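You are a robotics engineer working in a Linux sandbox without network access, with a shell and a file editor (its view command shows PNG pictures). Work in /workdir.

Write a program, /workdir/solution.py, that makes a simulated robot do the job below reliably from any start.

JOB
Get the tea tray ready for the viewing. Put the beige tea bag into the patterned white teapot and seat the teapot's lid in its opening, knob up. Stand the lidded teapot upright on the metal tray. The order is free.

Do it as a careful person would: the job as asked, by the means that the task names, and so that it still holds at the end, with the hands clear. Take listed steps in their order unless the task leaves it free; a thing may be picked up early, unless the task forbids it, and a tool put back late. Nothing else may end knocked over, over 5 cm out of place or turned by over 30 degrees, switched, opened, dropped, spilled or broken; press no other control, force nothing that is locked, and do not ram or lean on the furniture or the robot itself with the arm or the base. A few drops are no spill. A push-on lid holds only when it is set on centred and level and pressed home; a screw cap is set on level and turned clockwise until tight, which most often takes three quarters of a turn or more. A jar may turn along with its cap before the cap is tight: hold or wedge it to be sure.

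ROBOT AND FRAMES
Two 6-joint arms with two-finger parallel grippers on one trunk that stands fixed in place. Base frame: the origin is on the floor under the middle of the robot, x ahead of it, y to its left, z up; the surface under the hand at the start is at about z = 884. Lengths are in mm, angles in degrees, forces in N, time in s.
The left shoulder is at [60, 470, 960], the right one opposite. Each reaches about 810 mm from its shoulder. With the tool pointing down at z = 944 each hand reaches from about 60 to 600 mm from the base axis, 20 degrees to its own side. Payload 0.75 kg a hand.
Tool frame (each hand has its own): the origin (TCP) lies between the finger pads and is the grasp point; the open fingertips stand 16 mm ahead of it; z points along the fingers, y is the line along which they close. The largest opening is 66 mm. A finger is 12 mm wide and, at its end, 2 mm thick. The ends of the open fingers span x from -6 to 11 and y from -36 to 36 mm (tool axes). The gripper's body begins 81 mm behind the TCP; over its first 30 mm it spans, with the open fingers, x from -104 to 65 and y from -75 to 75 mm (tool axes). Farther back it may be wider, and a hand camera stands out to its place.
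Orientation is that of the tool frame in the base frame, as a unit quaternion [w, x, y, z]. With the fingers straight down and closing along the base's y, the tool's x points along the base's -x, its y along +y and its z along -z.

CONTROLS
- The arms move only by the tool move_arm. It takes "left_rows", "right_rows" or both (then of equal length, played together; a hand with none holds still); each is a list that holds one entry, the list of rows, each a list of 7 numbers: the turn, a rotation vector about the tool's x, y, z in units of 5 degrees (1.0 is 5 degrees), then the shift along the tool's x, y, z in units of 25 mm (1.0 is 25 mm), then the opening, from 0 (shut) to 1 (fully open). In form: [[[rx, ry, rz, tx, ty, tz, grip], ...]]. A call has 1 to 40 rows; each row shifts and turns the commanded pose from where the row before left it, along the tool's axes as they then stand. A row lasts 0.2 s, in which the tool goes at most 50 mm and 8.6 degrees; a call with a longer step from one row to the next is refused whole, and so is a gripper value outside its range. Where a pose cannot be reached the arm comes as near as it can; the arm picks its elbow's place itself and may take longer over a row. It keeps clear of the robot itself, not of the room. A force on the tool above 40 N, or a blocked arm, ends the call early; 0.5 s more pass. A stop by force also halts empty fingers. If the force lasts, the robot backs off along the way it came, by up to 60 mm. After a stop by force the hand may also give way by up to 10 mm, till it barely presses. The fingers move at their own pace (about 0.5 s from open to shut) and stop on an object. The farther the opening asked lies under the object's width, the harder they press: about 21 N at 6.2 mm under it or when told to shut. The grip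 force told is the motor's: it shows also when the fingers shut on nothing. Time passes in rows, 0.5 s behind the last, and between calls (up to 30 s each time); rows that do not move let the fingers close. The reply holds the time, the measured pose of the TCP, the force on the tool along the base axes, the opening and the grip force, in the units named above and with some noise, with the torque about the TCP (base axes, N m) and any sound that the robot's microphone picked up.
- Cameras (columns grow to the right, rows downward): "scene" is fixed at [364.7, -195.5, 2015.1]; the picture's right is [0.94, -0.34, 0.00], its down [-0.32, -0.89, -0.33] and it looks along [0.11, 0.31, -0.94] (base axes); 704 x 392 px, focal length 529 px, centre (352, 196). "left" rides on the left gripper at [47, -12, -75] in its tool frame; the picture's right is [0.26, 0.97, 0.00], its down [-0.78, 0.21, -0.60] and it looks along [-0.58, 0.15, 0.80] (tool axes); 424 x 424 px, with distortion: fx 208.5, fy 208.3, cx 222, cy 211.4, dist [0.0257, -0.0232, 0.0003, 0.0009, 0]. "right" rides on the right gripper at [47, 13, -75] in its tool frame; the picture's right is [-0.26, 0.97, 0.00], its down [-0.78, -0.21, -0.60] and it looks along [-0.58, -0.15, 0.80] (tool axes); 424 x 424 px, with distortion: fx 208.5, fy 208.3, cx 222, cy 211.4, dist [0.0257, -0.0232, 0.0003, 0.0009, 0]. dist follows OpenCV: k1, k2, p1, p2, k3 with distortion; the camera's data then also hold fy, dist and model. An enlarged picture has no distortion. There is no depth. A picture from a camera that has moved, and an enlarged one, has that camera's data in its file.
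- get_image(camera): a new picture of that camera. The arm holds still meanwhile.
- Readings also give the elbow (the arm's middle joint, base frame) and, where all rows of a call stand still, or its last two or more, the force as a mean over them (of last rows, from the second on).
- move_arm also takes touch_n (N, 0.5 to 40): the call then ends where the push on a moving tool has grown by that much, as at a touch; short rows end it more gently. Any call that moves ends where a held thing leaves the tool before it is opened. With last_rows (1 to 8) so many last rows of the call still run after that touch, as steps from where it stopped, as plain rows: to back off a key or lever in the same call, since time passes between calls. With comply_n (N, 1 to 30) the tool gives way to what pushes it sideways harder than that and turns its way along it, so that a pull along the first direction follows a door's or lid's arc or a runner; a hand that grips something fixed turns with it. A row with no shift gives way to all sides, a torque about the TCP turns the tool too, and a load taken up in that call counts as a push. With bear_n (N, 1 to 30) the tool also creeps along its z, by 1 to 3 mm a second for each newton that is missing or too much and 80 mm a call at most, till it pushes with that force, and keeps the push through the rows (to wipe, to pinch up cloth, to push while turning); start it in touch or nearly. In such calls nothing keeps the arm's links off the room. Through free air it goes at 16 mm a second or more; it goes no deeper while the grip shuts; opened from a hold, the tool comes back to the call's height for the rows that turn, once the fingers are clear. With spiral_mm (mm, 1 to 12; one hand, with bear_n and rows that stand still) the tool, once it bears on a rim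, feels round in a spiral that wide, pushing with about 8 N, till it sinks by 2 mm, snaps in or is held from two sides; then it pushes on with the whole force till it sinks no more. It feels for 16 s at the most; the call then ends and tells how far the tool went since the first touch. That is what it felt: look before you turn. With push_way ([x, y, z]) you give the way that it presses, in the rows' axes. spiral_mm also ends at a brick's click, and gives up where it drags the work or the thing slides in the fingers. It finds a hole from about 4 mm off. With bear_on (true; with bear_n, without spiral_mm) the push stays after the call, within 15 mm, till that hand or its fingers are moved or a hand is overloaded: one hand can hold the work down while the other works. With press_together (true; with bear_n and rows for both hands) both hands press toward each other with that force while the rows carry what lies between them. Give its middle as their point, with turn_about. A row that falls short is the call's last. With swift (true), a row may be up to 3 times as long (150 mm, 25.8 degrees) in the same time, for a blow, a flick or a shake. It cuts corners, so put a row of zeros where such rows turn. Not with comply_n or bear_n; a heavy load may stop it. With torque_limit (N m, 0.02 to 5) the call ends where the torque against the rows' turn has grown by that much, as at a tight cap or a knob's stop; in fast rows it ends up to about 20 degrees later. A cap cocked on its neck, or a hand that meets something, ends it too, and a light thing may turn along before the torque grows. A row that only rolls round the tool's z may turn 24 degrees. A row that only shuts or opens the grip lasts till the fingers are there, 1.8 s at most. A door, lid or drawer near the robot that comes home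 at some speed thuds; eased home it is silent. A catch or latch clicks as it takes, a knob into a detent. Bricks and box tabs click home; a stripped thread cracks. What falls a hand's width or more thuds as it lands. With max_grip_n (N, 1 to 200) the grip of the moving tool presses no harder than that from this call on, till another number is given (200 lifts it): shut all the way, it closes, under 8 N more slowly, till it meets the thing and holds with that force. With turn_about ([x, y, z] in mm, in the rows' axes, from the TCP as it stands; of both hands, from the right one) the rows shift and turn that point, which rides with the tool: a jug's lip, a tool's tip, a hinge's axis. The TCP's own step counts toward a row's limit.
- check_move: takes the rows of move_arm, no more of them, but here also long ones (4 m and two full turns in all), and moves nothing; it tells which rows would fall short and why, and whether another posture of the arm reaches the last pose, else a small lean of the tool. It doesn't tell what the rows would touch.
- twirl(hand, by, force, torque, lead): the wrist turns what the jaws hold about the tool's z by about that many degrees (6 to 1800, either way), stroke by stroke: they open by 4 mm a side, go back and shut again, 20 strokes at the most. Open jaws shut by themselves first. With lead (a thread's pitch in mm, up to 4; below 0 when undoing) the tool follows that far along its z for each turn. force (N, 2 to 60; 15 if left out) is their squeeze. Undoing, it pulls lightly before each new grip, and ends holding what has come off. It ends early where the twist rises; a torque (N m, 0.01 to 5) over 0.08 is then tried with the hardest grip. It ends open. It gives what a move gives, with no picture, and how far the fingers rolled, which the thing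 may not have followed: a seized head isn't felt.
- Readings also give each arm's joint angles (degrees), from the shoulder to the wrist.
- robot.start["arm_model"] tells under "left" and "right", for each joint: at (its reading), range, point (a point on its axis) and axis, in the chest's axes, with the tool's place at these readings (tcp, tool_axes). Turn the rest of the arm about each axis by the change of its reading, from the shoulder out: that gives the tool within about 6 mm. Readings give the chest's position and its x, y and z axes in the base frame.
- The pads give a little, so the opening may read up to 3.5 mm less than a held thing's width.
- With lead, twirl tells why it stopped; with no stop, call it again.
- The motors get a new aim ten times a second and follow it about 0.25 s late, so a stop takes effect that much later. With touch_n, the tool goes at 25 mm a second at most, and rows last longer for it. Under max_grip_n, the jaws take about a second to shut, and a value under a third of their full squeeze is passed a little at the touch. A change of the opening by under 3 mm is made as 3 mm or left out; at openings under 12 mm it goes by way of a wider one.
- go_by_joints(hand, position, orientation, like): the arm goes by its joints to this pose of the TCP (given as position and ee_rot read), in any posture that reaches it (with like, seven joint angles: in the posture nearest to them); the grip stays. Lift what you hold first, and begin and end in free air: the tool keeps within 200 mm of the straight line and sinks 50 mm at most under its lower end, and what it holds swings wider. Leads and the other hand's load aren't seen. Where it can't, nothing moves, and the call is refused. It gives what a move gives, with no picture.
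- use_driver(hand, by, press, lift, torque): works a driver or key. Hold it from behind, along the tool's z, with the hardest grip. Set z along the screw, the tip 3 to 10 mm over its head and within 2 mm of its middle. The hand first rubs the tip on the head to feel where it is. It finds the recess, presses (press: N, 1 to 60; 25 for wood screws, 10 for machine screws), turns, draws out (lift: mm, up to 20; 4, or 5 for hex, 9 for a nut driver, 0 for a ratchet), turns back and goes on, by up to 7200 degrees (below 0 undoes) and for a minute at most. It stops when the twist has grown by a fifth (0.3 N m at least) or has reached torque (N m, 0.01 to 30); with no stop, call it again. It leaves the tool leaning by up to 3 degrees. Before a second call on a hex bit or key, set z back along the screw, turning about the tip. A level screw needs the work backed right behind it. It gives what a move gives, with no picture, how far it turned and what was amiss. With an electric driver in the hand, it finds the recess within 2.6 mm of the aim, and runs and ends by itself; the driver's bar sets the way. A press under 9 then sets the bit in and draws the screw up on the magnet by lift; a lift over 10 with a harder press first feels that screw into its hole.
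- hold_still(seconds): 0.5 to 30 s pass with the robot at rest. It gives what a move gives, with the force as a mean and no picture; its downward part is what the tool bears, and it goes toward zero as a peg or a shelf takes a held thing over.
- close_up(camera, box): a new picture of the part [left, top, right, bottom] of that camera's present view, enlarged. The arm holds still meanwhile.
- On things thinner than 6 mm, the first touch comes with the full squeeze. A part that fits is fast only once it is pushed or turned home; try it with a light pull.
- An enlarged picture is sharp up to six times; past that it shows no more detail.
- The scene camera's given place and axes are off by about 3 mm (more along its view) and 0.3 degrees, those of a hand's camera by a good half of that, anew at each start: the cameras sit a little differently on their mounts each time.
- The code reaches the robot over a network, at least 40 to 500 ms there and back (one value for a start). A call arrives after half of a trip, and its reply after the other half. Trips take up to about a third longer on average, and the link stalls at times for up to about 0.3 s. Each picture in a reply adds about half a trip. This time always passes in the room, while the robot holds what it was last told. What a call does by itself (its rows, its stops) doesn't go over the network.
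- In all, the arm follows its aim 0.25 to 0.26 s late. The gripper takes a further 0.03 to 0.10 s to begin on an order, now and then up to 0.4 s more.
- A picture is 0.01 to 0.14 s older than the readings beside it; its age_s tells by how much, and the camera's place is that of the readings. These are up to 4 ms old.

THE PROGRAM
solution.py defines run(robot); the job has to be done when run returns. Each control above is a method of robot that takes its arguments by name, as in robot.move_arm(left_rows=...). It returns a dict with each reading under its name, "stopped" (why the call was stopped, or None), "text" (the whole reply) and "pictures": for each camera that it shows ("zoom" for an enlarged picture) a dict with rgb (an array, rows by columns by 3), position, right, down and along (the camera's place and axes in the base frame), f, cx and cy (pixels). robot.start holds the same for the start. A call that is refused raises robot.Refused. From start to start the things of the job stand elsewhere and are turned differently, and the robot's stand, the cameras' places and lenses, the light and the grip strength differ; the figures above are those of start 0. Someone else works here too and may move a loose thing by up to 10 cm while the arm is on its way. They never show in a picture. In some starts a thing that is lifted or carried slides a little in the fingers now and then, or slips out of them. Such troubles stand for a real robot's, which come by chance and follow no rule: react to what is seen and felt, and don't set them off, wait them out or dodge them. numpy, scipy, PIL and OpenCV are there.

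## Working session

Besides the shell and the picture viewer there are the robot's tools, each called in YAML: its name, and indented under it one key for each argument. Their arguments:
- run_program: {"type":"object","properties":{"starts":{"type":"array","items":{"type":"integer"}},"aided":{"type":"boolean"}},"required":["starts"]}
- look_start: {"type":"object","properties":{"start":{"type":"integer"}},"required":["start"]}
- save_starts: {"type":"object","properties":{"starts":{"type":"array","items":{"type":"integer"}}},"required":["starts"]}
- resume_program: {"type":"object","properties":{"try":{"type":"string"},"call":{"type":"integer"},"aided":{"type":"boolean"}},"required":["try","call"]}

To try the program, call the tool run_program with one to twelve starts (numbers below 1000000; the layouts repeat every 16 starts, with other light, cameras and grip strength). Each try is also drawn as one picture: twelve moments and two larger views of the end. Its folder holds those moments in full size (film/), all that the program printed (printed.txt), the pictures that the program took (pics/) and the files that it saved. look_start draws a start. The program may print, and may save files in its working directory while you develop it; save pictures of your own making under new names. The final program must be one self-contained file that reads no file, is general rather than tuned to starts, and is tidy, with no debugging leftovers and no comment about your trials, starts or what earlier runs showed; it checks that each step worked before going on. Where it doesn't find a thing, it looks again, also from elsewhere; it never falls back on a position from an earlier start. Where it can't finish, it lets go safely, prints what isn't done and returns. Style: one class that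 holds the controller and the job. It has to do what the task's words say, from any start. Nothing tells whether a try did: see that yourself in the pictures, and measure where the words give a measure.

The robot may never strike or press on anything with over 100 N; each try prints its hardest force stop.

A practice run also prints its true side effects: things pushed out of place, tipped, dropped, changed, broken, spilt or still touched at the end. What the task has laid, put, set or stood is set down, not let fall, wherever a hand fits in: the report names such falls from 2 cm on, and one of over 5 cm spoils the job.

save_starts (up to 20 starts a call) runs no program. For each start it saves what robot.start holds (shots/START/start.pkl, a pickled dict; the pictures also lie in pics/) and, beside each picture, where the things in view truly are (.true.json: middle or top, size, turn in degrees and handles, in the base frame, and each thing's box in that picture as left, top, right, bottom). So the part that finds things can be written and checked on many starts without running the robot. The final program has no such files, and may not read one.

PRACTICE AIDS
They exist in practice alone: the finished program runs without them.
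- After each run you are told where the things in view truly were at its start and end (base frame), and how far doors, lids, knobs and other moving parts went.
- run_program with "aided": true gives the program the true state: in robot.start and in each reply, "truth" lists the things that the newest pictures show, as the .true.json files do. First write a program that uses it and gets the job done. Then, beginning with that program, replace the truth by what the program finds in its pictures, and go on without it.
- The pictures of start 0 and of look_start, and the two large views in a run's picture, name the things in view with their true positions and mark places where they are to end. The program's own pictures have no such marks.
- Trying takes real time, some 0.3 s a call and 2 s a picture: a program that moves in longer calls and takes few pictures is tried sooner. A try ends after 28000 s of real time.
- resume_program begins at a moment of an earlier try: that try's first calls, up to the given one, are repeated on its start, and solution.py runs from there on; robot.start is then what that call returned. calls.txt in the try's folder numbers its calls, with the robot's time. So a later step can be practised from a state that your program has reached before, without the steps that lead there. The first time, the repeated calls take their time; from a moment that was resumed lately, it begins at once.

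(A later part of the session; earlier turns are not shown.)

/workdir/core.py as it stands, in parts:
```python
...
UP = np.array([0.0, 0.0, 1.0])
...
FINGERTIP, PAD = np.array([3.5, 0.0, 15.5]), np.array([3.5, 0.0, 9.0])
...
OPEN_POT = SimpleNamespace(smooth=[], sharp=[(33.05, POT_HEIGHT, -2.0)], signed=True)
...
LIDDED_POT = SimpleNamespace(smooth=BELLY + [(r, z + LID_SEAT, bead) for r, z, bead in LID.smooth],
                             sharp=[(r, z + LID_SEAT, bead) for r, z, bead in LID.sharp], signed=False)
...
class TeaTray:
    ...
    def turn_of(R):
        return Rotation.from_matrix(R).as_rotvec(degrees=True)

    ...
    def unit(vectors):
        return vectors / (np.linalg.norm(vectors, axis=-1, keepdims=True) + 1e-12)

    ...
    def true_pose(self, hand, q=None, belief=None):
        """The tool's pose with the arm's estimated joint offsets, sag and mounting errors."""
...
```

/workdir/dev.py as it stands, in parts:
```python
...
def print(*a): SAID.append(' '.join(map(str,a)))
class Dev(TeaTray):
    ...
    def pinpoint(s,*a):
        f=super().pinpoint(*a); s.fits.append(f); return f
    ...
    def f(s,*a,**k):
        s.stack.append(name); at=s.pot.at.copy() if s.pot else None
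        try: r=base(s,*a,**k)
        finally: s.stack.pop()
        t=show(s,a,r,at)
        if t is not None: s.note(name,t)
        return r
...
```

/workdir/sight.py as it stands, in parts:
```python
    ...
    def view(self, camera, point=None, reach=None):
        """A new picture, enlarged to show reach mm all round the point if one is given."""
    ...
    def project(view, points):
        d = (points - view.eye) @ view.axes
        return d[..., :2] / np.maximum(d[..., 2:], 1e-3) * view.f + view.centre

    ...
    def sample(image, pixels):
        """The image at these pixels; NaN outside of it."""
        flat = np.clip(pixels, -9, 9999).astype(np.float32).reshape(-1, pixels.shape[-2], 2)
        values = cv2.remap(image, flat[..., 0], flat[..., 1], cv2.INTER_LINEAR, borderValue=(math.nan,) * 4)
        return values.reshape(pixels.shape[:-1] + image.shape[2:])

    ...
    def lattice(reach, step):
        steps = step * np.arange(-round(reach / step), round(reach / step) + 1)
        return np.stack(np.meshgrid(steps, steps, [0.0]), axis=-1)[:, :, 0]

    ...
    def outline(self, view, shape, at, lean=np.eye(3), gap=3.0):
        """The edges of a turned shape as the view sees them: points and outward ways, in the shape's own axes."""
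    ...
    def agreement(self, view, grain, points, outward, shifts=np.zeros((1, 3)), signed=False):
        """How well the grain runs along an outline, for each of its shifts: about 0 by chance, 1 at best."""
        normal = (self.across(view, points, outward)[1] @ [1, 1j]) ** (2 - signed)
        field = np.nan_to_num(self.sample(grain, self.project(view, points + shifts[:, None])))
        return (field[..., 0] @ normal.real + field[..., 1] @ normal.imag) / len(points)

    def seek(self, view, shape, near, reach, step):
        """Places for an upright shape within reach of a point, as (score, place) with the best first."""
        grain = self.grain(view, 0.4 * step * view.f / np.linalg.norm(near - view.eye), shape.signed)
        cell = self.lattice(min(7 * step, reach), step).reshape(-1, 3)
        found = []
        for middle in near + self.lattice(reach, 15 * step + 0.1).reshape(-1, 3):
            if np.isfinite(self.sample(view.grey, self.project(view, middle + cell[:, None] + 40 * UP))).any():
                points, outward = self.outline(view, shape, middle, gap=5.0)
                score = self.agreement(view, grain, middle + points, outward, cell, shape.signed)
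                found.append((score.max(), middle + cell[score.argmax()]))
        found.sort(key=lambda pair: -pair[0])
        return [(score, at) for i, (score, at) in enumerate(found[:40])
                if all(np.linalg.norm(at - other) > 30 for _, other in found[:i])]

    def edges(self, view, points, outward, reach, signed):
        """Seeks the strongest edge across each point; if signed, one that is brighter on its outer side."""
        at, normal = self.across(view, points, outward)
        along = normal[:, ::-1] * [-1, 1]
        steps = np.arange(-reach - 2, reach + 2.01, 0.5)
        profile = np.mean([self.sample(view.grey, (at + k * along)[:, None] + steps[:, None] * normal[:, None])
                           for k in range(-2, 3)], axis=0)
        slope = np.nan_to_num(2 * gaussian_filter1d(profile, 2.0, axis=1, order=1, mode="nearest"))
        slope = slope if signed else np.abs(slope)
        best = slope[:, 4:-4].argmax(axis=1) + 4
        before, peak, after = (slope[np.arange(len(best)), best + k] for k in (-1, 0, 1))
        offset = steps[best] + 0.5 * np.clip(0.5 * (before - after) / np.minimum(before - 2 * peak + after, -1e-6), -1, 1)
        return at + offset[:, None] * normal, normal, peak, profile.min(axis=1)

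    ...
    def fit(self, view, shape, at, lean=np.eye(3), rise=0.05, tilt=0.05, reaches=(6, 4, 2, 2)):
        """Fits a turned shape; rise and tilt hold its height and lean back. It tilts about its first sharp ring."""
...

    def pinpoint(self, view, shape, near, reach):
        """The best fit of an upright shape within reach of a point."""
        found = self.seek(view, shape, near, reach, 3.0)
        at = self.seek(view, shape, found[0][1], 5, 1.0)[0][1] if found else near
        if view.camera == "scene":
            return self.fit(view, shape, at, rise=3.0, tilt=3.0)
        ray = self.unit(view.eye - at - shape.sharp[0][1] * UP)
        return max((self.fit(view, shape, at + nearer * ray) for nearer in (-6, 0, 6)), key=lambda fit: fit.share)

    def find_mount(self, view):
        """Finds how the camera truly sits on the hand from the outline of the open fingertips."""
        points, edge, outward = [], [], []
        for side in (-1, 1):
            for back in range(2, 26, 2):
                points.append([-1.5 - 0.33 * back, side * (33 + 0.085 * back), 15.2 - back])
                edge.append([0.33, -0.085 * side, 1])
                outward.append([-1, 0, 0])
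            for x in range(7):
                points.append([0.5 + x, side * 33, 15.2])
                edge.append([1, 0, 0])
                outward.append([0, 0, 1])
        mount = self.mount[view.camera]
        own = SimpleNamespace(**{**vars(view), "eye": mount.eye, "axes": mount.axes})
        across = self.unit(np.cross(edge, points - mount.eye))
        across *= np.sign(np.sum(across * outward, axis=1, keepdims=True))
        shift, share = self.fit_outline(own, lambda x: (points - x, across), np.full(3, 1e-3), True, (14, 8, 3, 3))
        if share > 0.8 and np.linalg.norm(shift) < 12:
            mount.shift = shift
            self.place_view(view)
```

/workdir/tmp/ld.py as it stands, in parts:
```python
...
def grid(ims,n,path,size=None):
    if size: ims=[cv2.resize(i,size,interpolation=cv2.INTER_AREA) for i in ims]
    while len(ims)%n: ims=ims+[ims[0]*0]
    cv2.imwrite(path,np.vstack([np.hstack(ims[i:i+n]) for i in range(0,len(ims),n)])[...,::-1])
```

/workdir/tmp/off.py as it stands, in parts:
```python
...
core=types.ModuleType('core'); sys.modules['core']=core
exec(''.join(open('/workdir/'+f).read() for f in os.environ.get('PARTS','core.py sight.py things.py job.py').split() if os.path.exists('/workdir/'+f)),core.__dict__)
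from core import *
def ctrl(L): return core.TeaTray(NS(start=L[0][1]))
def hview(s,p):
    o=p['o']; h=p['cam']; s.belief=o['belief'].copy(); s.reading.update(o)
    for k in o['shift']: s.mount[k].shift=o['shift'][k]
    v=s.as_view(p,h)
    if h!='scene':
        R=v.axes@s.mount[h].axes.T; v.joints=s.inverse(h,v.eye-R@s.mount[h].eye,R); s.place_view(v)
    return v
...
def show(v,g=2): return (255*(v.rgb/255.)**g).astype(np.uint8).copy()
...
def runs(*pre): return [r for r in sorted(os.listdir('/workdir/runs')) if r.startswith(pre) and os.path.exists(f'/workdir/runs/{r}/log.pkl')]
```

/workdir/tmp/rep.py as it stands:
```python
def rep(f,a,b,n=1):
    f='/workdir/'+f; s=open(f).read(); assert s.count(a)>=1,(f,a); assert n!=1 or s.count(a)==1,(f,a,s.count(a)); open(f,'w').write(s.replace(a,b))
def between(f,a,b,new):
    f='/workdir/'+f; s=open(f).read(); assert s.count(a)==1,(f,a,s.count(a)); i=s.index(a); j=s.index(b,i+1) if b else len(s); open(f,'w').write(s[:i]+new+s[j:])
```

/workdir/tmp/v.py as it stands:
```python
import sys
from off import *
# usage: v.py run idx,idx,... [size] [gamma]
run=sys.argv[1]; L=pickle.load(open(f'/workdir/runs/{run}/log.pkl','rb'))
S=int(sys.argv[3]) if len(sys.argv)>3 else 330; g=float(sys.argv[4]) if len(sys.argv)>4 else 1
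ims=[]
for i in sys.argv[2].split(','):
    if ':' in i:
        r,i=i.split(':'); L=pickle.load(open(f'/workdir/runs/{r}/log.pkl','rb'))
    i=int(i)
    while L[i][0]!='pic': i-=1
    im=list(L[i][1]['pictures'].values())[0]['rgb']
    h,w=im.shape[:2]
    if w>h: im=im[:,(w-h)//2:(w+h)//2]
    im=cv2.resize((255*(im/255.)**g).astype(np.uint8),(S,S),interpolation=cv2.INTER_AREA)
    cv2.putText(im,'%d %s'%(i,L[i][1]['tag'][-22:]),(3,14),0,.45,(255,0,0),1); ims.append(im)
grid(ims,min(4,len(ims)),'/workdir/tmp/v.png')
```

run_program:
  starts: [2,6,8,10,11,12,13,15]
  aided: true

```text
start 2: the program ran to its end; ended at 859 s after 796 calls; force stops 3, the hardest at 50 N; side effects: teapot is still touched; picture: runs/018_start2/film.png
truly, at the start (base frame, mm): tea bag middle [450.0, -170.0, 890.0]; teapot middle [434.0, 64.0, 932.0], turned 72.0 degrees; teapot lid middle [419.0, 431.0, 901.0], turned -39.0 degrees; tea tray top [689.0, 216.0, 889.0], turned -92.0 degrees; teacup middle [603.0, 177.0, 920.0], turned -92.0 degrees; teacup middle [613.0, 352.0, 920.0], turned -92.0 degrees
truly, at the end (base frame, mm): tea bag middle [332.0, -445.0, 1099.0]; teapot middle [308.0, -451.0, 1129.0], turned 15.0 degrees; teapot lid middle [419.0, 431.0, 901.0], turned -39.0 degrees; tea tray top [689.0, 216.0, 889.0], turned -92.0 degrees
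truly, parts that move: top island drawer slides from 0 (shut) to 424 (open) mm: 0 at the start, 0 to 0 on the way, 0 at the end; dishwasher door turns from 0 (shut) to 88 (open) degrees: -0 at the start, -0 to -0 on the way, -0 at the end; dishwasher program dial turns from 0 (shut) to 240 (open) degrees: 0 at the start, 0 to 0 on the way, 0 at the end
Not done 15 troubles

start 6: the program ran to its end; ended at 703 s after 515 calls; force stops 0; side effects: none; picture: runs/018_start6/film.png
truly, at the start (base frame, mm): tea bag middle [400.0, -120.0, 890.0]; teapot middle [334.0, 170.0, 932.0], turned -106.0 degrees; teapot lid middle [383.0, 465.0, 901.0], turned 120.0 degrees; tea tray top [673.0, 122.0, 889.0], turned 98.0 degrees
truly, at the end (base frame, mm): teapot middle [638.0, 9.0, 936.0], turned -136.0 degrees; teapot lid middle [638.0, 6.0, 992.0], turned 44.0 degrees; tea tray top [673.0, 122.0, 889.0], turned 98.0 degrees
truly, parts that move: top island drawer slides from 0 (shut) to 424 (open) mm: 0 at the start, 0 to 0 on the way, 0 at the end; dishwasher door turns from 0 (shut) to 88 (open) degrees: -0 at the start, -0 to -0 on the way, -0 at the end; tap lever turns from 0 (shut) to 50 (open) degrees: 0 at the start, 0 to 0 on the way, 0 at the end
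Done: th 1 troubles

start 8: the program ran to its end; ended at 325 s after 258 calls; force stops 0; side effects: none; picture: runs/018_start8/film.png
truly, at the start (base frame, mm): tea bag middle [350.0, -20.0, 890.0]; teapot middle [328.0, 147.0, 932.0], turned 90.0 degrees; teapot lid middle [309.0, 354.0, 901.0], turned -166.0 degrees; tea tray top [562.0, 139.0, 889.0], turned -74.0 degrees; teacup middle [449.0, 246.0, 920.0], turned -74.0 degrees; teacup middle [492.0, 76.0, 920.0], turned -74.0 degrees; tea tray middle [562.0, 139.0, 893.0], turned -74.0 degrees
truly, at the end (base frame, mm): tea bag middle [572.0, 231.0, 906.0]; teapot middle [574.0, 234.0, 936.0], turned 105.0 degrees; teapot lid middle [573.0, 235.0, 992.0], turned -100.0 degrees; tea tray top [562.0, 139.0, 889.0], turned -74.0 degrees; plug middle [672.0, -510.0, 901.0], turned -90.0 degrees
truly, parts that move: top island drawer slides from 0 (shut) to 424 (open) mm: 0 at the start, 0 to 0 on the way, 0 at the end; dishwasher door turns from 0 (shut) to 88 (open) degrees: -0 at the start, -0 to -0 on the way, -0 at the end
Done: th 1 troubles

start 10: the program ran to its end; ended at 897 s after 916 calls; force stops 0; side effects: teapot lid was dropped, not set down; picture: runs/018_start10/film.png
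truly, at the start (base frame, mm): tea bag middle [350.0, -70.0, 890.0]; teapot middle [292.0, 191.0, 932.0], turned -109.0 degrees; teapot lid middle [425.0, 526.0, 901.0], turned 168.0 degrees; tea tray top [562.0, 196.0, 889.0], turned 90.0 degrees
truly, at the end (base frame, mm): tea bag middle [346.0, 248.0, 900.0]; teapot middle [352.0, 239.0, 932.0], turned -107.0 degrees; teapot lid middle [522.0, 346.0, 906.0], turned 161.0 degrees; tea tray top [562.0, 196.0, 889.0], turned 90.0 degrees
truly, parts that move: top island drawer slides from 0 (shut) to 424 (open) mm: 0 at the start, 0 to 0 on the way, 0 at the end; dishwasher door turns from 0 (shut) to 88 (open) degrees: -0 at the start, -0 to -0 on the way, -0 at the end; middle island drawer slides from 0 (shut) to 424 (open) mm: 0 at the start, 0 to 0 on the way, 0 at the end; tap lever turns from 0 (shut) to 50 (open) degrees: 0 at the start, 0 to 0 on the way, 0 at the end
Not done 13 troubles

start 11: the program ran to its end; ended at 270 s after 189 calls; force stops 0; side effects: none; picture: runs/018_start11/film.png
truly, at the start (base frame, mm): tea bag middle [350.0, -20.0, 890.0]; teapot middle [335.0, 306.0, 932.0], turned -73.0 degrees; teapot lid middle [311.0, 542.0, 901.0], turned -29.0 degrees; tea tray top [627.0, 267.0, 889.0], turned -75.0 degrees; teacup middle [516.0, 376.0, 920.0], turned -75.0 degrees; teacup middle [556.0, 205.0, 920.0], turned -75.0 degrees; tea tray middle [627.0, 267.0, 893.0], turned -75.0 degrees
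truly, at the end (base frame, mm): tea bag middle [669.0, 346.0, 904.0]; teapot middle [655.0, 346.0, 936.0], turned 117.0 degrees; teapot lid middle [652.0, 350.0, 992.0], turned 115.0 degrees; tea tray top [627.0, 267.0, 889.0], turned -75.0 degrees
Done: th 0 troubles

start 12: the program ran to its end; ended at 354 s after 220 calls; force stops 1, the hardest at 42 N; side effects: tea tray was pushed out of place; picture: runs/018_start12/film.png
truly, at the start (base frame, mm): tea bag middle [400.0, -70.0, 890.0]; teapot middle [346.0, 139.0, 932.0], turned -146.0 degrees; teapot lid middle [341.0, 441.0, 901.0], turned -13.0 degrees; tea tray top [648.0, 58.0, 889.0], turned -109.0 degrees; teacup middle [614.0, 210.0, 920.0], turned -108.0 degrees; teacup middle [555.0, 45.0, 920.0], turned -109.0 degrees
truly, at the end (base frame, mm): tea bag middle [329.0, 176.0, 899.0]; teapot middle [308.0, 162.0, 932.0], turned -115.0 degrees; teapot lid middle [308.0, 161.0, 988.0], turned -24.0 degrees; tea tray top [735.0, 145.0, 889.0], turned -103.0 degrees
truly, parts that move: top island drawer slides from 0 (shut) to 424 (open) mm: 0 at the start, 0 to 0 on the way, 0 at the end; dishwasher door turns from 0 (shut) to 88 (open) degrees: -0 at the start, -0 to -0 on the way, -0 at the end; tap lever turns from 0 (shut) to 50 (open) degrees: 0 at the start, 0 to 0 on the way, 0 at the end
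Not done 14 troubles

start 13: the program ran to its end; ended at 1102 s after 897 calls; force stops 0; side effects: teapot lid was dropped, not set down; picture: runs/018_start13/film.png
truly, at the start (base frame, mm): tea bag middle [400.0, -20.0, 890.0]; teapot middle [430.0, 121.0, 932.0], turned 6.0 degrees; teapot lid middle [421.0, 416.0, 901.0], turned -78.0 degrees; tea tray top [713.0, 108.0, 889.0], turned 97.0 degrees
truly, at the end (base frame, mm): tea bag middle [439.0, 118.0, 898.0]; teapot middle [431.0, 120.0, 932.0], turned 6.0 degrees; teapot lid middle [499.0, 261.0, 902.0], turned 36.0 degrees; tea tray top [713.0, 108.0, 889.0], turned 97.0 degrees
truly, parts that move: top island drawer slides from 0 (shut) to 424 (open) mm: 0 at the start, 0 to 0 on the way, 0 at the end; dishwasher door turns from 0 (shut) to 88 (open) degrees: -0 at the start, -0 to -0 on the way, -0 at the end; middle island drawer slides from 0 (shut) to 424 (open) mm: 0 at the start, 0 to 0 on the way, 0 at the end; dishwasher program dial turns from 0 (shut) to 240 (open) degrees: 0 at the start, 0 to 0 on the way, 0 at the end
Not done 11 troubles

start 15: the program ran to its end; ended at 250 s after 171 calls; force stops 0; side effects: none; picture: runs/018_start15/film.png
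truly, at the start (base frame, mm): tea bag middle [350.0, -20.0, 890.0]; teapot middle [284.0, 145.0, 932.0], turned 127.0 degrees; teapot lid middle [328.0, 357.0, 901.0], turned -105.0 degrees; tea tray top [567.0, 111.0, 889.0], turned -87.0 degrees; teacup middle [481.0, 240.0, 920.0], turned -87.0 degrees; teacup middle [484.0, 66.0, 920.0], turned -88.0 degrees; top island drawer middle [436.0, 450.0, 743.0], slid to 0.0 (shut 0.0, open 424.0); tea tray middle [567.0, 111.0, 893.0], turned -87.0 degrees
truly, at the end (base frame, mm): teapot middle [599.0, 182.0, 936.0], turned 101.0 degrees; teapot lid middle [599.0, 184.0, 992.0], turned -171.0 degrees; tea tray top [567.0, 111.0, 889.0], turned -87.0 degrees
truly, parts that move: top island drawer slides from 0 (shut) to 424 (open) mm: 0 at the start, 0 to 0 on the way, 0 at the end; dishwasher door turns from 0 (shut) to 88 (open) degrees: -0 at the start, -0 to -0 on the way, -0 at the end; middle island drawer slides from 0 (shut) to 424 (open) mm: 0 at the start, 0 to 0 on the way, 0 at the end; dishwasher program dial turns from 0 (shut) to 240 (open) degrees: 0 at the start, 0 to 0 on the way, 0 at the end
Done: th 0 troubles
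```

```bash
cd /workdir && python3 tmp/sm.py 018 | awk '/^==/{n=0} {n++; if(n<=17) print}' | grep -v "measure_lid" | cut -c1-140
```

```text
== 018_start2
#21 see_pot r True 0.52/0.48 t7 d[0.7 0.9 0.9]
#24 surprise pot 59
#24 surprise pot 59
#24 see_pot r False 0.61/0.57 t1 d[0 0 0]
#28 surprise pot 50
#28 surprise pot 50
#28 see_pot r False 0.63/0.60 t1 d[0 0 0]
#32 surprise pot 103
#32 surprise pot 103
#32 see_pot r False 0.68/0.60 t2 d[0 0 0]
#35 surprise pot 161
#35 surprise pot 161
#35 see_pot r False 0.75/0.64 t10 d[0 0 0]
#67 surprise pot 43
#67 see_pot r False 0.48/0.35 t6 d[0 0 0]
#67 !! the teapot is not where it was seen
== 018_start6
#60 !! the teapot is out of reach
#84 lay_down_load done
#179 lid_sits_level False 0.47/0.69 t3
#199 pick_up_lid left w14.6 f22 q2 84 lean 0 0.39/0.53 t3 [333.4 172.3 971.7]
#202 see_held_lid [ 1.2 -0.3 2.6]
#204 see_held_lid [ 1.1 -0.3 2.6]
#223 lid_sits_level False 0.41/0.58 t2
#244 see_held_lid [ 1 -1 2.5]
#246 see_held_lid [ 1 -1.1 2.5]
#264 lid_sits_level False 0.44/0.63 t2
#308 lid_sits_level False 0.42/0.60 t3
#347 lid_sits_level False 0.40/0.50 t3
#364 pick_up_lid left w14.6 f22 q2 83 lean 1 0.41/0.53 t4 [333 172.7 972.4]
#386 lid_sits_level False 0.45/0.62 t3
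#428 lid_sits_level False 0.45/0.61 t3
#474 plan_pot right 0 40 1043 [ 333 171 931 -106] -> [ 633 6 931 -136] n21 46
== 018_start8
#18 !! the teapot was moved
== 018_start10
#29 surprise pot 2137
#29 see_pot r False 0.98/0.68 t1 d[0 0 0]
#33 surprise pot 1908
#33 see_pot r False 0.98/0.77 t3 d[0 0 0]
#37 surprise pot 2409
#37 see_pot r False 0.97/0.78 t3 d[0 0 0]
#41 !! the teapot was moved
#72 touch True sunk 6.8 n 18 over 5.5 fz 21 q2 61
#135 lid_sits_level False 0.49/0.70 t2
#156 see_held_lid [ 0 -0.9 2.7]
#158 see_held_lid [ 0.1 -0.9 2.6]
#175 lid_sits_level False 0.47/0.66 t2
#195 see_held_lid [ 0.1 -0.6 -8.9]
#196 STOP row 1 (left hand): the held thing left the tool; the commanded p q2 [87, 88]
#196 !! the left arm was stopped: stopped in row 1 (left hand): the held thing left the tool; the commanded pose is now the measured one
== 018_start11
#40 touch True sunk 5.9 n 10 over 5.1 fz 11 q2 63
#110 plan_pot left 0 0 1967 [342 305 885 -73] -> [ 342 350 885 -103] n4 0
#113 see_pot l True 0.65/0.65 t2 d[-0.7 3.1 -3.3]
#122 take_hold_of_pot w13.4 f20 q2 100 lean 0
#126 carry_pot w13.4 f22 q2 113 lean 0 pot [336 348 935] -103.0 t4 lid [335 351 991] t4
#136 plan_pot left 0 40 624 [ 340 344 931 -103] -> [ 655 359 931 -243] n30 46
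#139 see_pot l True 0.50/0.58 t1 d[ 0.1 1.1 -3.4]
#179 touch True sunk 27.9 n 23 over -5.7 fz 4 q2 72
#189 survey pot [659.8 349.4 889 ] 116 lidded 2 (0.63/0.58 t1) tray [632 268] 104 cols 4 inset 23 T bag [669 346 904] pot [655 346 936] 117.
== 018_start12
#28 see_pot r True 0.79/0.70 t3 d[ 1.4 -2.9 -0.8]
#123 plan_pot right 0 40 494 [ 344 135 931 -146] -> [ 644 -45 931 -146] n29 46
#126 see_pot r False 0.27/0.40 t3 d[0 0 0]
#135 take_hold_of_pot w7.8 f26 q2 72 lean 40
#142 carry_pot w11.4 f26 q2 59 lean 40 pot [572 -24 949] -98.0 t65 lid [623 -21 971] t65
#143 tray_has_moved True
#143 !! the tray was moved
#155 carry_pot w8.8 f25 q2 67 lean 41 pot [313 136 943] -128.0 t38 lid [346 144 986] t38
#156 STOP row 8 (right hand): the force on the tool passed its limit at 42 q2 [90, 69]
#156 !! the right arm was stopped: stopped in row 8 (right hand): the force on the tool passed its limit at 42 N (the readings are from afte
#169 carry_pot w8.8 f26 q2 66 lean 40 pot [316 142 947] -127.0 t32 lid [346 147 994] t32
#186 touch True sunk 4.6 n 16 over 34.3 fz 20 q2 72
#198 !! there is no way to bring the teapot onto the tray
#200 !! there is no way to bring the teapot onto the tray
#202 !! there is no way to bring the teapot onto the tray
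#204 !! there is no way to bring the teapot onto the tray
== 018_start13
== 018_start15
#29 surprise pot 255
#29 surprise pot 255
#29 see_pot r False 0.98/1.00 t2 d[0 0 0]
#33 see_pot r True 0.66/0.64 t1 d[ 3.9 2.5 -4.6]
#129 plan_pot left 0 40 762 [277 153 931 130] -> [592 198 931 100] n40 46
#171 survey pot [596.3 191.9 889 ] 100 lidded 2 (0.57/0.49 t1) tray [563 118] 92 cols 5 inset 34 T bag [599 179 903] pot [599 182 936] 101.0
```

```bash
cd /workdir && grep "^#[6-9][0-9] \|^#1[0-2][0-9] " runs/018_start2/notes.txt | cut -c1-150 | head -14; ls runs/018_start13; tail -n 22 runs/018_start10/notes.txt | head -8 | cut -c1-150; cd tmp; python3 v.py 018_start2 21,24,35,67,018_start6:176,179,018_start12:126,142
```

```text
#60 touch True sunk 12.4 n 11 over 0.7 fz 9 q2 72
#63 pick_up_bag right w2.3 f7 q2 67 lean 1
#67 surprise pot 43
#67 see_pot r False 0.48/0.35 t6 d[0 0 0]
#67 !! the teapot is not where it was seen
#94 touch True sunk 16.6 n 23 over 7.9 fz 27 q2 98
#94 lay_down_load done
#101 survey pot [431.7  64.9 885 ] 72 lidded 0 (0.98/1.00 t0) tray [686 214] 88 cols 4 inset -180 T bag [ 442 -100  893] pot [434  64 932] 72.0 t0 lid
#104 find seek_bag [ 438.4 -102.5  885 ] False
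calls.txt
film
film.png
log.pkl
notes.txt
pics
printed.txt
solution.py
#888 measure_lid 0.14/0.15 t1
#889 measure_lid 0.11/0.13 t2
#890 measure_lid 0.13/0.10 t20
#893 measure_lid 0.19/0.24 t5
#894 measure_lid 0.19/0.21 t1
#895 measure_lid 0.09/0.29 t1
#896 measure_lid 0.07/0.15 t3
#899 measure_lid 0.18/0.25 t6
```

View /workdir/tmp/v.png

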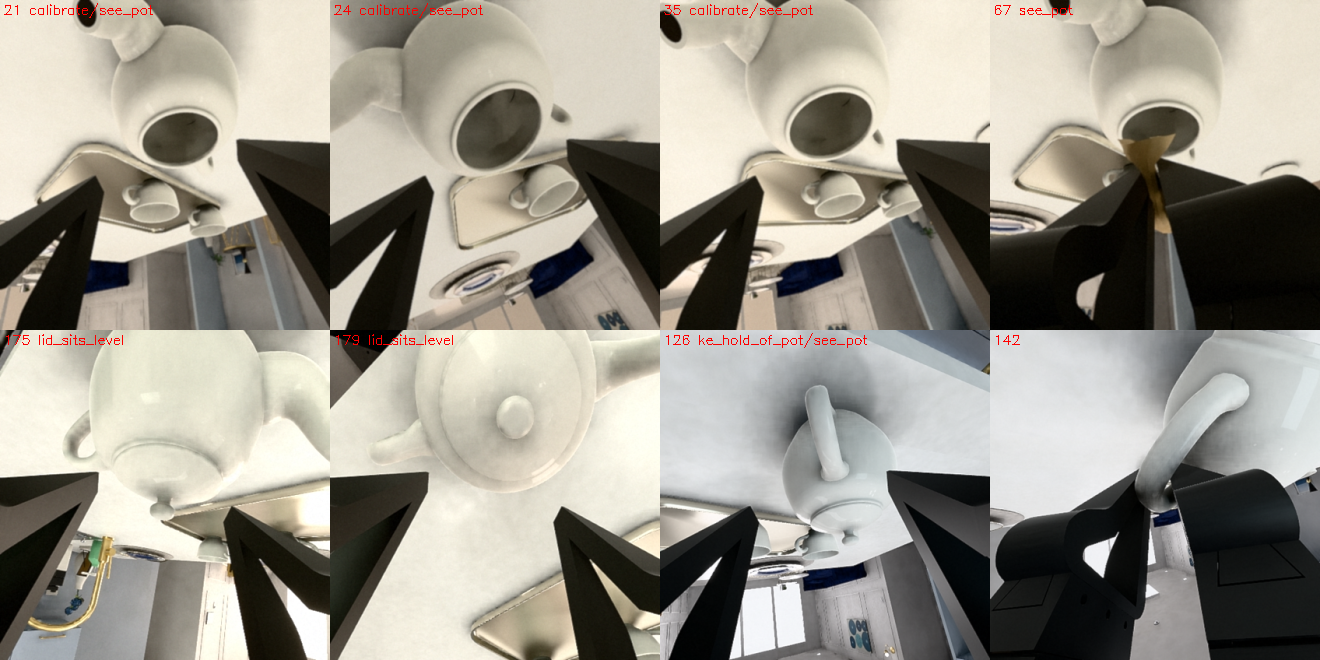

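```bash
cd /workdir/tmp && python3 - <<'E'
from off import *
L=pickle.load(open('/workdir/runs/018_start12/log.pkl','rb')); s=ctrl(L)
for i in range(132,142):
    o=L[i][1]; s.reading.update(o); s.belief=o['belief']; p,R=s.true_pose('right')
    print(i,o['tag'][-12:],round(o['t'],1),(p+R@FINGERTIP).round(),o['right_grip_width'],o['right_force'],o['right_ft_torque'],len(o['args'].get('right_rows',[[]])[0]))
E
cd ..; grep -n "!!\|STOP\|lid_sits\|see_held\|pick_up_lid\|pot_shows\|touch" runs/018_start13/notes.txt | head -24 | cut -c1-120; grep "^#2[0-1][0-9] survey" runs/018_start10/notes.txt | cut -c90-200; ls runs/018_start12/film
```

```text
132 _hold_of_pot 201.7 [289.  98. 923.] 44.0 [-0.6, 2.4, 6.1] [-0.39, 0.03, -0.23] 2
133 _hold_of_pot 202.6 [288. 100. 924.] 44.0 [-3.2, -17.8, -1.7] [0.32, -0.1, 0.26] 1
134 _hold_of_pot 203.9 [298. 103. 924.] 44.0 [-5.4, -19.6, -1.8] [0.3, -0.15, 0.19] 3
135 _hold_of_pot 205.4 [298. 103. 924.] 7.8 [-3.1, -9.7, 1.1] [-0.22, -0.02, -0.07] 3
136 carry_pot 207.7 [295. 103. 956.] 9.9 [1.4, -0.1, -9.0] [0.4, 0.02, 0.14] 8
137 carry_pot 209.0 [298. 103. 969.] 9.1 [0.5, 3.7, -8.7] [0.06, 0.02, 0.09] 3
138 carry_pot 214.3 [307. -28. 975.] 9.1 [3.8, 17.1, -1.2] [-0.34, 0.03, -0.13] 23
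139 carry_pot 219.6 [ 479. -137.  977.] 10.9 [-14.0, -11.5, -0.9] [0.17, -0.15, 0.28] 23
140 carry_pot 224.8 [597. -78. 968.] 11.4 [-20.5, -18.1, -1.8] [0.21, 0.0, 0.34] 22
141 carry_pot 225.7 [598. -77. 967.] 11.4 [16.1, 9.7, 7.4] [-0.37, 0.49, 0.21] 1
13:#53 touch True sunk 7.9 n 10 over 4.0 fz 13 q2 58
38:#114 pick_up_lid left w14.4 f33 q2 118 lean 15 0.73/0.80 t2 [416.8 417.6 885.3]
40:#117 see_held_lid [ 0.6  0.1 -2.6]
42:#119 see_held_lid [ 0.5  0.1 -2.5]
43:#126 pot_shows_under_lid True w14.4 f33 q2 71 lean 15
44:#136 lid_sits_level False 0.32/0.54 t2
46:#154 pick_up_lid left w14.4 f33 q2 68 lean 15 0.36/0.47 t2 [430  122.4 972.1]
48:#157 see_held_lid [-1   1.1  1 ]
50:#159 see_held_lid [-1.1  1.2  1.1]
51:#170 pot_shows_under_lid True w14.4 f33 q2 71 lean 15
52:#181 lid_sits_level False 0.33/0.55 t2
54:#195 pick_up_lid left w14.4 f34 q2 68 lean 15 0.40/0.60 t2 [431  124.4 971.7]
56:#198 see_held_lid [-0.7  0.7 -1.2]
58:#200 see_held_lid [-0.7  0.7 -1.2]
59:#211 pot_shows_under_lid True w14.4 f33 q2 71 lean 15
60:#222 lid_sits_level False 0.35/0.54 t2
62:#240 pick_up_lid left w14.4 f33 q2 68 lean 15 0.41/0.56 t2 [430.8 123.2 971.5]
64:#243 see_held_lid [ 0.5 -0.7 -1.4]
66:#245 see_held_lid [ 0.5 -0.7 -1.4]
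67:#251 pot_shows_under_lid True w14.4 f33 q2 71 lean 15
68:#262 lid_sits_level False 0.33/0.49 t3
70:#280 pick_up_lid left w14.4 f34 q2 68 lean 15 0.44/0.60 t2 [431.4 122.6 971.2]
72:#283 see_held_lid [0 0 0]
73:#284    STOP row 1 (left hand): the held thing left the tool; the commanded p q2 [68, 88]
nset -141 T bag [346 248 900] pot [352 239 932] -107.0 t0 lid [522 346 906] t138
00_0s.png
01_20s.png
02_44s.png
03_65s.png
04_88s.png
05_107s.png
06_136s.png
07_160s.png
08_204s.png
09_246s.png
10_309s.png
11_354s.png
```

```bash
cd /workdir/tmp && grep -v "survey\|find\|measure" ../runs/018_start2/notes.txt | sed -n '24,40p' | cut -c1-140; cat > d9.py <<'E'
from off import *
def load(r,i):
    L=pickle.load(open(f'/workdir/runs/{r}/log.pkl','rb')); s=ctrl(L); o=L[i][1]
    v=hview(s,dict(o['pictures']['zoom'],cam=o['cam'],o=o)); return s,v,np.r_[s.belief[24:26],885],o
if __name__=='__main__':
  ims=[]
  for r,i,sh in(('018_start2',21,OPEN_POT),('018_start2',35,OPEN_POT),('018_start12',126,LIDDED_POT),('016_start0',160,LIDDED_POT)):
    s,v,at,o=load(r,i); f=s.pinpoint(v,sh,at,21 if sh is OPEN_POT else 12); print(f.at-at,f.score,f.share,s.turn_of(f.lean))
    im=cv2.resize(show(v,1.5),None,fx=2,fy=2,interpolation=cv2.INTER_CUBIC)
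    P,_=s.outline(v,sh,f.at,f.lean,4); u=s.project(v,f.at+P@f.lean.T)*2+.5
    for a in u: cv2.circle(im,tuple(int(round(k)) for k in a),1,(255,0,0),-1)
    c=np.clip((s.project(v,f.at+(93 if sh is OPEN_POT else 60)*UP)*2).astype(int),200,648); ims.append(im[c[1]-200:c[1]+200,c[0]-165:c[0]+165])
  grid(ims,4,'v.png')
E
python3 d9.py
```

```text
#94 touch True sunk 16.6 n 23 over 7.9 fz 27 q2 98
#94 lay_down_load done
#130 touch True sunk 16.1 n 14 over 2.2 fz 9 q2 64
#133 pick_up_bag right w2.7 f8 q2 60 lean 6
#137 see_pot r False 0.62/0.42 t4 d[0 0 0]
#137 !! the teapot is not where it was seen
#165    STOP row 1 (right hand): the force on the tool passed its limit at 50 q2 [89, 98]
#165 touch True sunk 19.7 n 24 over 9.1 fz 2 q2 98
#165 lay_down_load done
#198 touch True sunk 3.4 n 16 over 5.9 fz 28 q2 82
#199    STOP row 1 (right hand): the force on the tool passed its limit at 40 q2 [89, 81]
#201 pick_up_bag right w1.2 f22 q2 82 lean 18
#205 see_pot r False 0.48/0.38 t7 d[0 0 0]
#205 !! the teapot is not where it was seen
#231    STOP row 1 (right hand): the force on the tool passed its limit at 50 q2 [89, 99]
#231 touch True sunk 17.4 n 22 over 8.6 fz 2 q2 99
#231 lay_down_load done
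[-3.967 -4.324  2.271] 0.5160964970623285 0.4948453608247423 [-7.367  1.386  0.   ]
[21.974 30.747 -2.655] 0.7517518645269403 0.6288659793814433 [ 7.035 -7.19   0.   ]
[0.661 4.664 0.809] 0.26625316061722715 0.4028436018957346 [-0.586 -3.385  0.   ]
[2.557 1.187 4.106] 0.35763166075211483 0.40654205607476634 [-3.008  1.537  0.   ]
```

View /workdir/tmp/v.png

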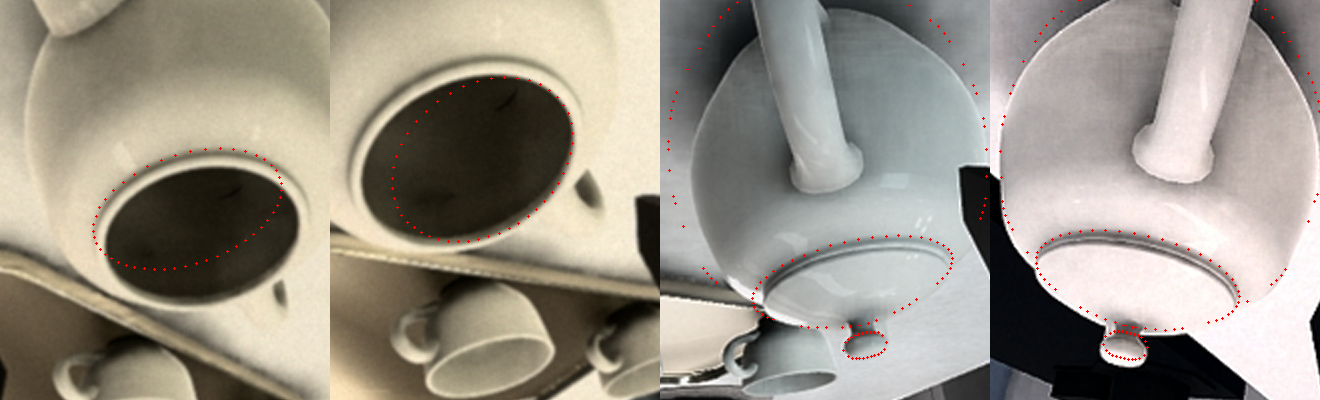

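```bash
cd /workdir && cp sight.py old/sight_v1.py && cd tmp && python3 - <<'E'
from rep import *
between('sight.py','''    def seek(self''','''    def edges(''','''    def seek(self, view, shape, near, reach, step, plane=np.eye(3)):
        """Places for an upright shape within reach of a point, as (score, place) with the best first."""
        grain = self.grain(view, 0.4 * step * view.f / np.linalg.norm(near - view.eye), shape.signed)
        cell = self.lattice(min(7 * step, reach), step).reshape(-1, 3) @ plane.T
        found = []
        for middle in near + self.lattice(reach, 15 * step + 0.1).reshape(-1, 3) @ plane.T:
            if np.isfinite(self.sample(view.grey, self.project(view, middle + cell[:, None] + 40 * UP))).any():
                points, outward = self.outline(view, shape, middle, gap=5.0)
                score = self.agreement(view, grain, middle + points, outward, cell, shape.signed)
                found.append((score.max(), middle + cell[score.argmax()]))
        found.sort(key=lambda pair: -pair[0])
        return [(score, at) for i, (score, at) in enumerate(found[:40])
                if all(np.linalg.norm(at - other) > 30 for _, other in found[:i])]

''')
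between('sight.py','''    def pinpoint(self''','''    def find_mount''','''    def pinpoint(self, view, shape, near, reach):
        """The best fit of an upright shape within reach of a point; a hand's distance from it is sought, too."""
        if view.camera == "scene":
            for span, step in ((reach, 3.0), (5, 1.0)):
                near = (self.seek(view, shape, near, span, step) or [(0, near)])[0][1]
            return self.fit(view, shape, near, rise=3.0, tilt=3.0)
        ray = self.unit(view.eye - near - shape.sharp[0][1] * UP)
        across = self.unit(np.cross(ray, view.axes[:, 1]))
        plane = np.c_[across, np.cross(ray, across), ray]
        found = [pair for nearer in np.arange(-1, 1.1, 0.25) * min(reach, 24)
                 for _, rough in self.seek(view, shape, near + nearer * ray, reach, 3.0, plane)[:1]
                 for pair in self.seek(view, shape, rough, 4, 1.0, plane)]
        found.sort(key=lambda pair: -pair[0])
        fits = [self.fit(view, shape, at) for _, at in found[:4] or [(0, near)]]
        return max(fits, key=lambda fit: fit.share + fit.score)

''')
E
cat > d10.py <<'E'
from off import *
import re,sys
from multiprocessing import Pool
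def one(r):
    out=[]
    L=pickle.load(open(f'/workdir/runs/{r}/log.pkl','rb')); s=ctrl(L); n=0
    for l in open(f'/workdir/runs/{r}/notes.txt'):
        w=l.split()
        if len(w)>4 and w[1]=='see_pot':
            i=int(w[0][1:]); o=L[i][1]; lid=o['tag'].startswith('take_hold')
            if r=='015_start2' or i>200 and not lid: continue
            sc,sh=map(float,w[4].split('/'))
            if sc>.85: continue
            v=hview(s,dict(o['pictures']['zoom'],cam=o['cam'],o=o)); at=np.r_[s.belief[24:26],885]; t=time.time()
            f=s.pinpoint(v,LIDDED_POT if lid else OPEN_POT,at,24 if lid else 40)
            ray=s.unit(v.eye-f.top)
            out.append((lid,r,i,o['tag'][:9],sc,sh,round(f.score,2),round(f.share,2),(f.at-at).round(),round((f.at-at)@ray),round(time.time()-t,1)))
    return out
if __name__=='__main__':
    R=sum(Pool(4).map(one,runs('014','015','016','018')),[])
    pickle.dump(R,open('d10.pkl','wb'))
    for x in R:
        if x[0] and not(x[1]=='016_start8' and x[2]>370) or abs(x[6]-x[4])>.08: print(*x[1:])
    A=np.array([x[4:8] for x in R if not x[0]]); print(len(A),np.percentile(A,[0,5,50],axis=0))
E
nproc; OMP_NUM_THREADS=1 python3 d10.py
```

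```text
2
014_start1 128 take_hold 0.46 0.55 0.46 0.56 [-1.  5. -1.] -5 1.2
014_start4 21 calibrate 0.83 0.79 0.96 0.88 [ 2. -9. -3.] 5 0.7
014_start4 190 take_hold 0.56 0.61 0.56 0.59 [6. 2. 2.] -5 0.9
015_start3 95 see_pot 0.75 0.71 0.62 0.59 [-1.  1. -0.] 1 1.0
015_start3 174 take_hold 0.42 0.51 0.41 0.51 [ 5. -1.  1.] -4 1.2
015_start5 122 take_hold 0.29 0.43 0.38 0.52 [ 0. -6.  3.] -4 1.2
015_start6 123 take_hold 0.42 0.59 0.42 0.58 [3. 6. 1.] -6 1.2
015_start7 133 take_hold 0.41 0.5 0.35 0.36 [  2. -12.  -7.] -13 1.2
016_start0 160 take_hold 0.36 0.4 0.38 0.38 [-3. -4.  6.] -2 0.5
016_start14 147 take_hold 0.38 0.52 0.37 0.52 [ 3. -2.  3.] -2 1.2
016_start2 81 bag_shows 0.82 0.78 0.63 0.57 [ 8.  6. -6.] -11 0.8
016_start8 149 see_pot 0.72 0.73 0.48 0.53 [-12.  -0.  10.] 15 0.7
016_start8 330 take_hold 0.29 0.48 0.33 0.49 [ -0. -23. -11.] -26 1.1
016_start8 377 take_hold 0.14 0.28 0.28 0.27 [-14.  54. -11.] -22 1.1
016_start8 395 take_hold 0.16 0.27 0.33 0.38 [-31. -22. -20.] 22 1.1
016_start8 413 take_hold 0.14 0.27 0.29 0.31 [ 12. -17.  15.] -3 1.0
016_start8 454 take_hold 0.18 0.25 0.34 0.38 [-30. -22. -19.] 21 1.0
016_start8 476 take_hold 0.16 0.26 0.29 0.31 [ 11. -18.  16.] -2 0.5
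016_start8 494 take_hold 0.17 0.31 0.3 0.36 [-32. -22. -19.] 23 0.7
016_start8 530 take_hold 0.19 0.25 0.31 0.29 [ -0. -14.  16.] 8 0.5
016_start9 151 take_hold 0.52 0.6 0.52 0.58 [ 6. -6.  7.] -3 0.5
018_start11 113 take_hold 0.65 0.65 0.65 0.65 [ 1.  0. -4.] -3 1.0
018_start11 139 take_hold 0.5 0.58 0.52 0.56 [-2.  4. -5.] -5 1.0
018_start12 21 calibrate 0.77 0.64 0.99 0.88 [  4. -11.  -6.] 1 0.7
018_start12 24 calibrate 0.78 0.63 0.99 0.87 [  8.  10. -10.] -16 0.5
018_start12 28 calibrate 0.79 0.7 0.95 0.88 [  8.   7. -10.] -13 0.9
018_start12 126 take_hold 0.27 0.4 0.46 0.61 [14. 18. -2.] -20 1.0
018_start15 21 calibrate 0.74 0.7 0.98 0.99 [ 10. -13.  -4.] 2 0.7
018_start15 25 calibrate 0.82 0.75 0.98 0.88 [ 7. 14. -8.] -17 0.6
018_start15 33 calibrate 0.66 0.64 0.98 0.97 [  7.  10. -10.] -15 0.7
018_start15 68 see_pot 0.79 0.74 0.98 0.92 [ 5.  9. -8.] -13 0.6
018_start15 70 see_pot 0.8 0.74 0.98 0.96 [ 5. 10. -9.] -14 0.6
018_start15 132 take_hold 0.57 0.69 0.56 0.67 [ 6. -6. -1.] -8 1.0
018_start2 21 calibrate 0.52 0.48 0.99 0.92 [-0. 21. 12.] -6 0.6
018_start2 24 calibrate 0.61 0.57 0.99 0.98 [ 2. 12. 10.] 0 0.6
018_start2 28 calibrate 0.63 0.6 0.99 0.97 [-1. 13. 10.] -4 0.6
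018_start2 32 calibrate 0.68 0.6 0.99 0.94 [-1. 17. 11.] -4 0.6
018_start2 35 calibrate 0.75 0.64 0.99 0.98 [ 1. 15. 11.] -2 0.6
018_start2 67 see_pot 0.48 0.35 0.64 0.61 [ 1.  6. 16.] 5 0.4
018_start6 477 take_hold 0.42 0.54 0.43 0.53 [4. 5. 1.] -6 0.5
018_start8 36 calibrate 0.71 0.62 0.97 0.95 [ 3. 19. -3.] -18 0.3
018_start8 217 take_hold 0.38 0.44 0.32 0.41 [ 7.  2. -3.] -1 0.5
96 [[0.42  0.32  0.42  0.35 ]
 [0.475 0.465 0.47  0.528]
 [0.735 0.74  0.74  0.77 ]]
```

```bash
cd /workdir/tmp && python3 - <<'E'
from rep import *
rep('sight.py','''        found = [pair for nearer in np.arange(-1, 1.1, 0.25) * min(reach, 24)
                 for _, rough in self.seek(view, shape, near + nearer * ray, reach, 3.0, plane)[:1]
                 for pair in self.seek(view, shape, rough, 4, 1.0, plane)]
        found.sort(key=lambda pair: -pair[0])
        fits = [self.fit(view, shape, at) for _, at in found[:4] or [(0, near)]]
        return max(fits, key=lambda fit: fit.share + fit.score)
''','''        starts = [at for nearer in np.linspace(-1, 1, 9) * min(reach, 24)
                  for _, rough in self.seek(view, shape, near + nearer * ray, reach, 3.0, plane)[:1]
                  for _, at in self.seek(view, shape, rough, 4, 1.0, plane)]
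        best = max((self.fit(view, shape, at) for at in starts + [near]), key=lambda fit: fit.share + fit.score)
        return max(best, self.fit(view, shape, best.at, best.lean), key=lambda fit: fit.share + fit.score)
''')
E
sed -i "s/if x\[0\] and not(x\[1\]=='016_start8' and x\[2\]>370) or abs(x\[6\]-x\[4\])>.08:/if not(x[1]=='016_start8' and x[2]>370) and (x[0] or x[6]+x[7]<x[4]+x[5]-.05 or x[6]<.5):/" d10.py; OMP_NUM_THREADS=1 python3 d10.py
```

```text
014_start1 128 take_hold 0.46 0.55 0.46 0.56 [-1.  5. -1.] -5 2.7
014_start4 190 take_hold 0.56 0.61 0.56 0.6 [6. 2. 2.] -5 1.3
015_start3 95 see_pot 0.75 0.71 0.62 0.59 [-1.  1. -0.] 1 1.2
015_start3 142 see_pot 0.67 0.69 0.64 0.63 [ 1. -2.  1.] 0 1.6
015_start3 174 take_hold 0.42 0.51 0.42 0.52 [ 5. -1.  0.] -5 2.5
015_start5 122 take_hold 0.29 0.43 0.4 0.53 [ 0. -6.  3.] -4 1.7
015_start6 123 take_hold 0.42 0.59 0.42 0.58 [3. 6. 1.] -6 2.6
015_start7 133 take_hold 0.41 0.5 0.4 0.5 [ 2. -7.  0.] -6 2.1
016_start0 137 see_pot 0.46 0.65 0.43 0.64 [ 3. -0. -2.] -4 0.6
016_start0 160 take_hold 0.36 0.4 0.43 0.53 [-0. -3.  6.] 0 0.9
016_start14 109 see_pot 0.46 0.57 0.46 0.57 [ 1. -2. -0.] 0 0.6
016_start14 147 take_hold 0.38 0.52 0.38 0.52 [ 3. -2.  3.] -3 0.9
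016_start8 14 calibrate 0.42 0.38 0.47 0.35 [58. 60. 18.] -44 0.6
016_start8 18 calibrate 0.5 0.37 0.43 0.44 [-25.  37. -15.] -18 0.6
016_start8 21 calibrate 0.42 0.32 0.42 0.41 [117. -65.  -5.] -87 1.4
016_start8 149 see_pot 0.72 0.73 0.48 0.53 [-12.  -0.  10.] 15 1.3
016_start8 330 take_hold 0.29 0.48 0.33 0.49 [ -0. -23. -11.] -26 1.7
016_start9 151 take_hold 0.52 0.6 0.53 0.6 [ 6. -6.  7.] -3 0.8
018_start11 113 take_hold 0.65 0.65 0.65 0.65 [ 1.  0. -4.] -3 1.7
018_start11 139 take_hold 0.5 0.58 0.52 0.57 [-2.  4. -5.] -5 0.9
018_start12 126 take_hold 0.27 0.4 0.46 0.61 [14. 18. -2.] -20 0.9
018_start15 132 take_hold 0.57 0.69 0.57 0.68 [ 6. -6. -1.] -8 2.5
018_start6 477 take_hold 0.42 0.54 0.43 0.53 [4. 5. 1.] -6 0.7
018_start8 217 take_hold 0.38 0.44 0.32 0.41 [ 7.  2. -3.] -1 0.8
96 [[0.42  0.32  0.42  0.35 ]
 [0.475 0.465 0.477 0.528]
 [0.735 0.74  0.75  0.77 ]]
```

```bash
cd /workdir && grep -v "find\|measure\|surprise" runs/018_start2/notes.txt | awk '{n=substr($1,2)+0; if(n>231 && n<480) print}' | sed 's/survey.*T bag/survey/' | cut -c1-120 | head -24
```

```text
#238 survey [ 423 -107  892] pot [435  67 932] 72.0 t0 lid [419 431 901] t0
#260 touch True sunk 9.7 n 11 over 2.5 fz 15 q2 75
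#263 pick_up_bag right w1.2 f32 q2 73 lean 8
#267 see_pot r True 0.55/0.51 t6 d[ 3.6  1.1 -1.5]
#269 see_pot r True 0.52/0.49 t3 d[ 0   3  -1.2]
#283 see_pot l False 0.36/0.25 t10 d[0 0 0]
#287 see_pot l False 0.37/0.36 t3 d[0 0 0]
#291 see_pot l False 0.37/0.37 t8 d[0 0 0]
#291 bag_shows_inside False T bag [ 293 -463 1103] pot [ 281 -466 1141] 13.0 t12 lid [419 431 901] t0
#333 !! the teapot is not to be seen
#375 !! the teapot is not to be seen
#417 !! the teapot is not to be seen
#459 !! the teapot is not to be seen
```

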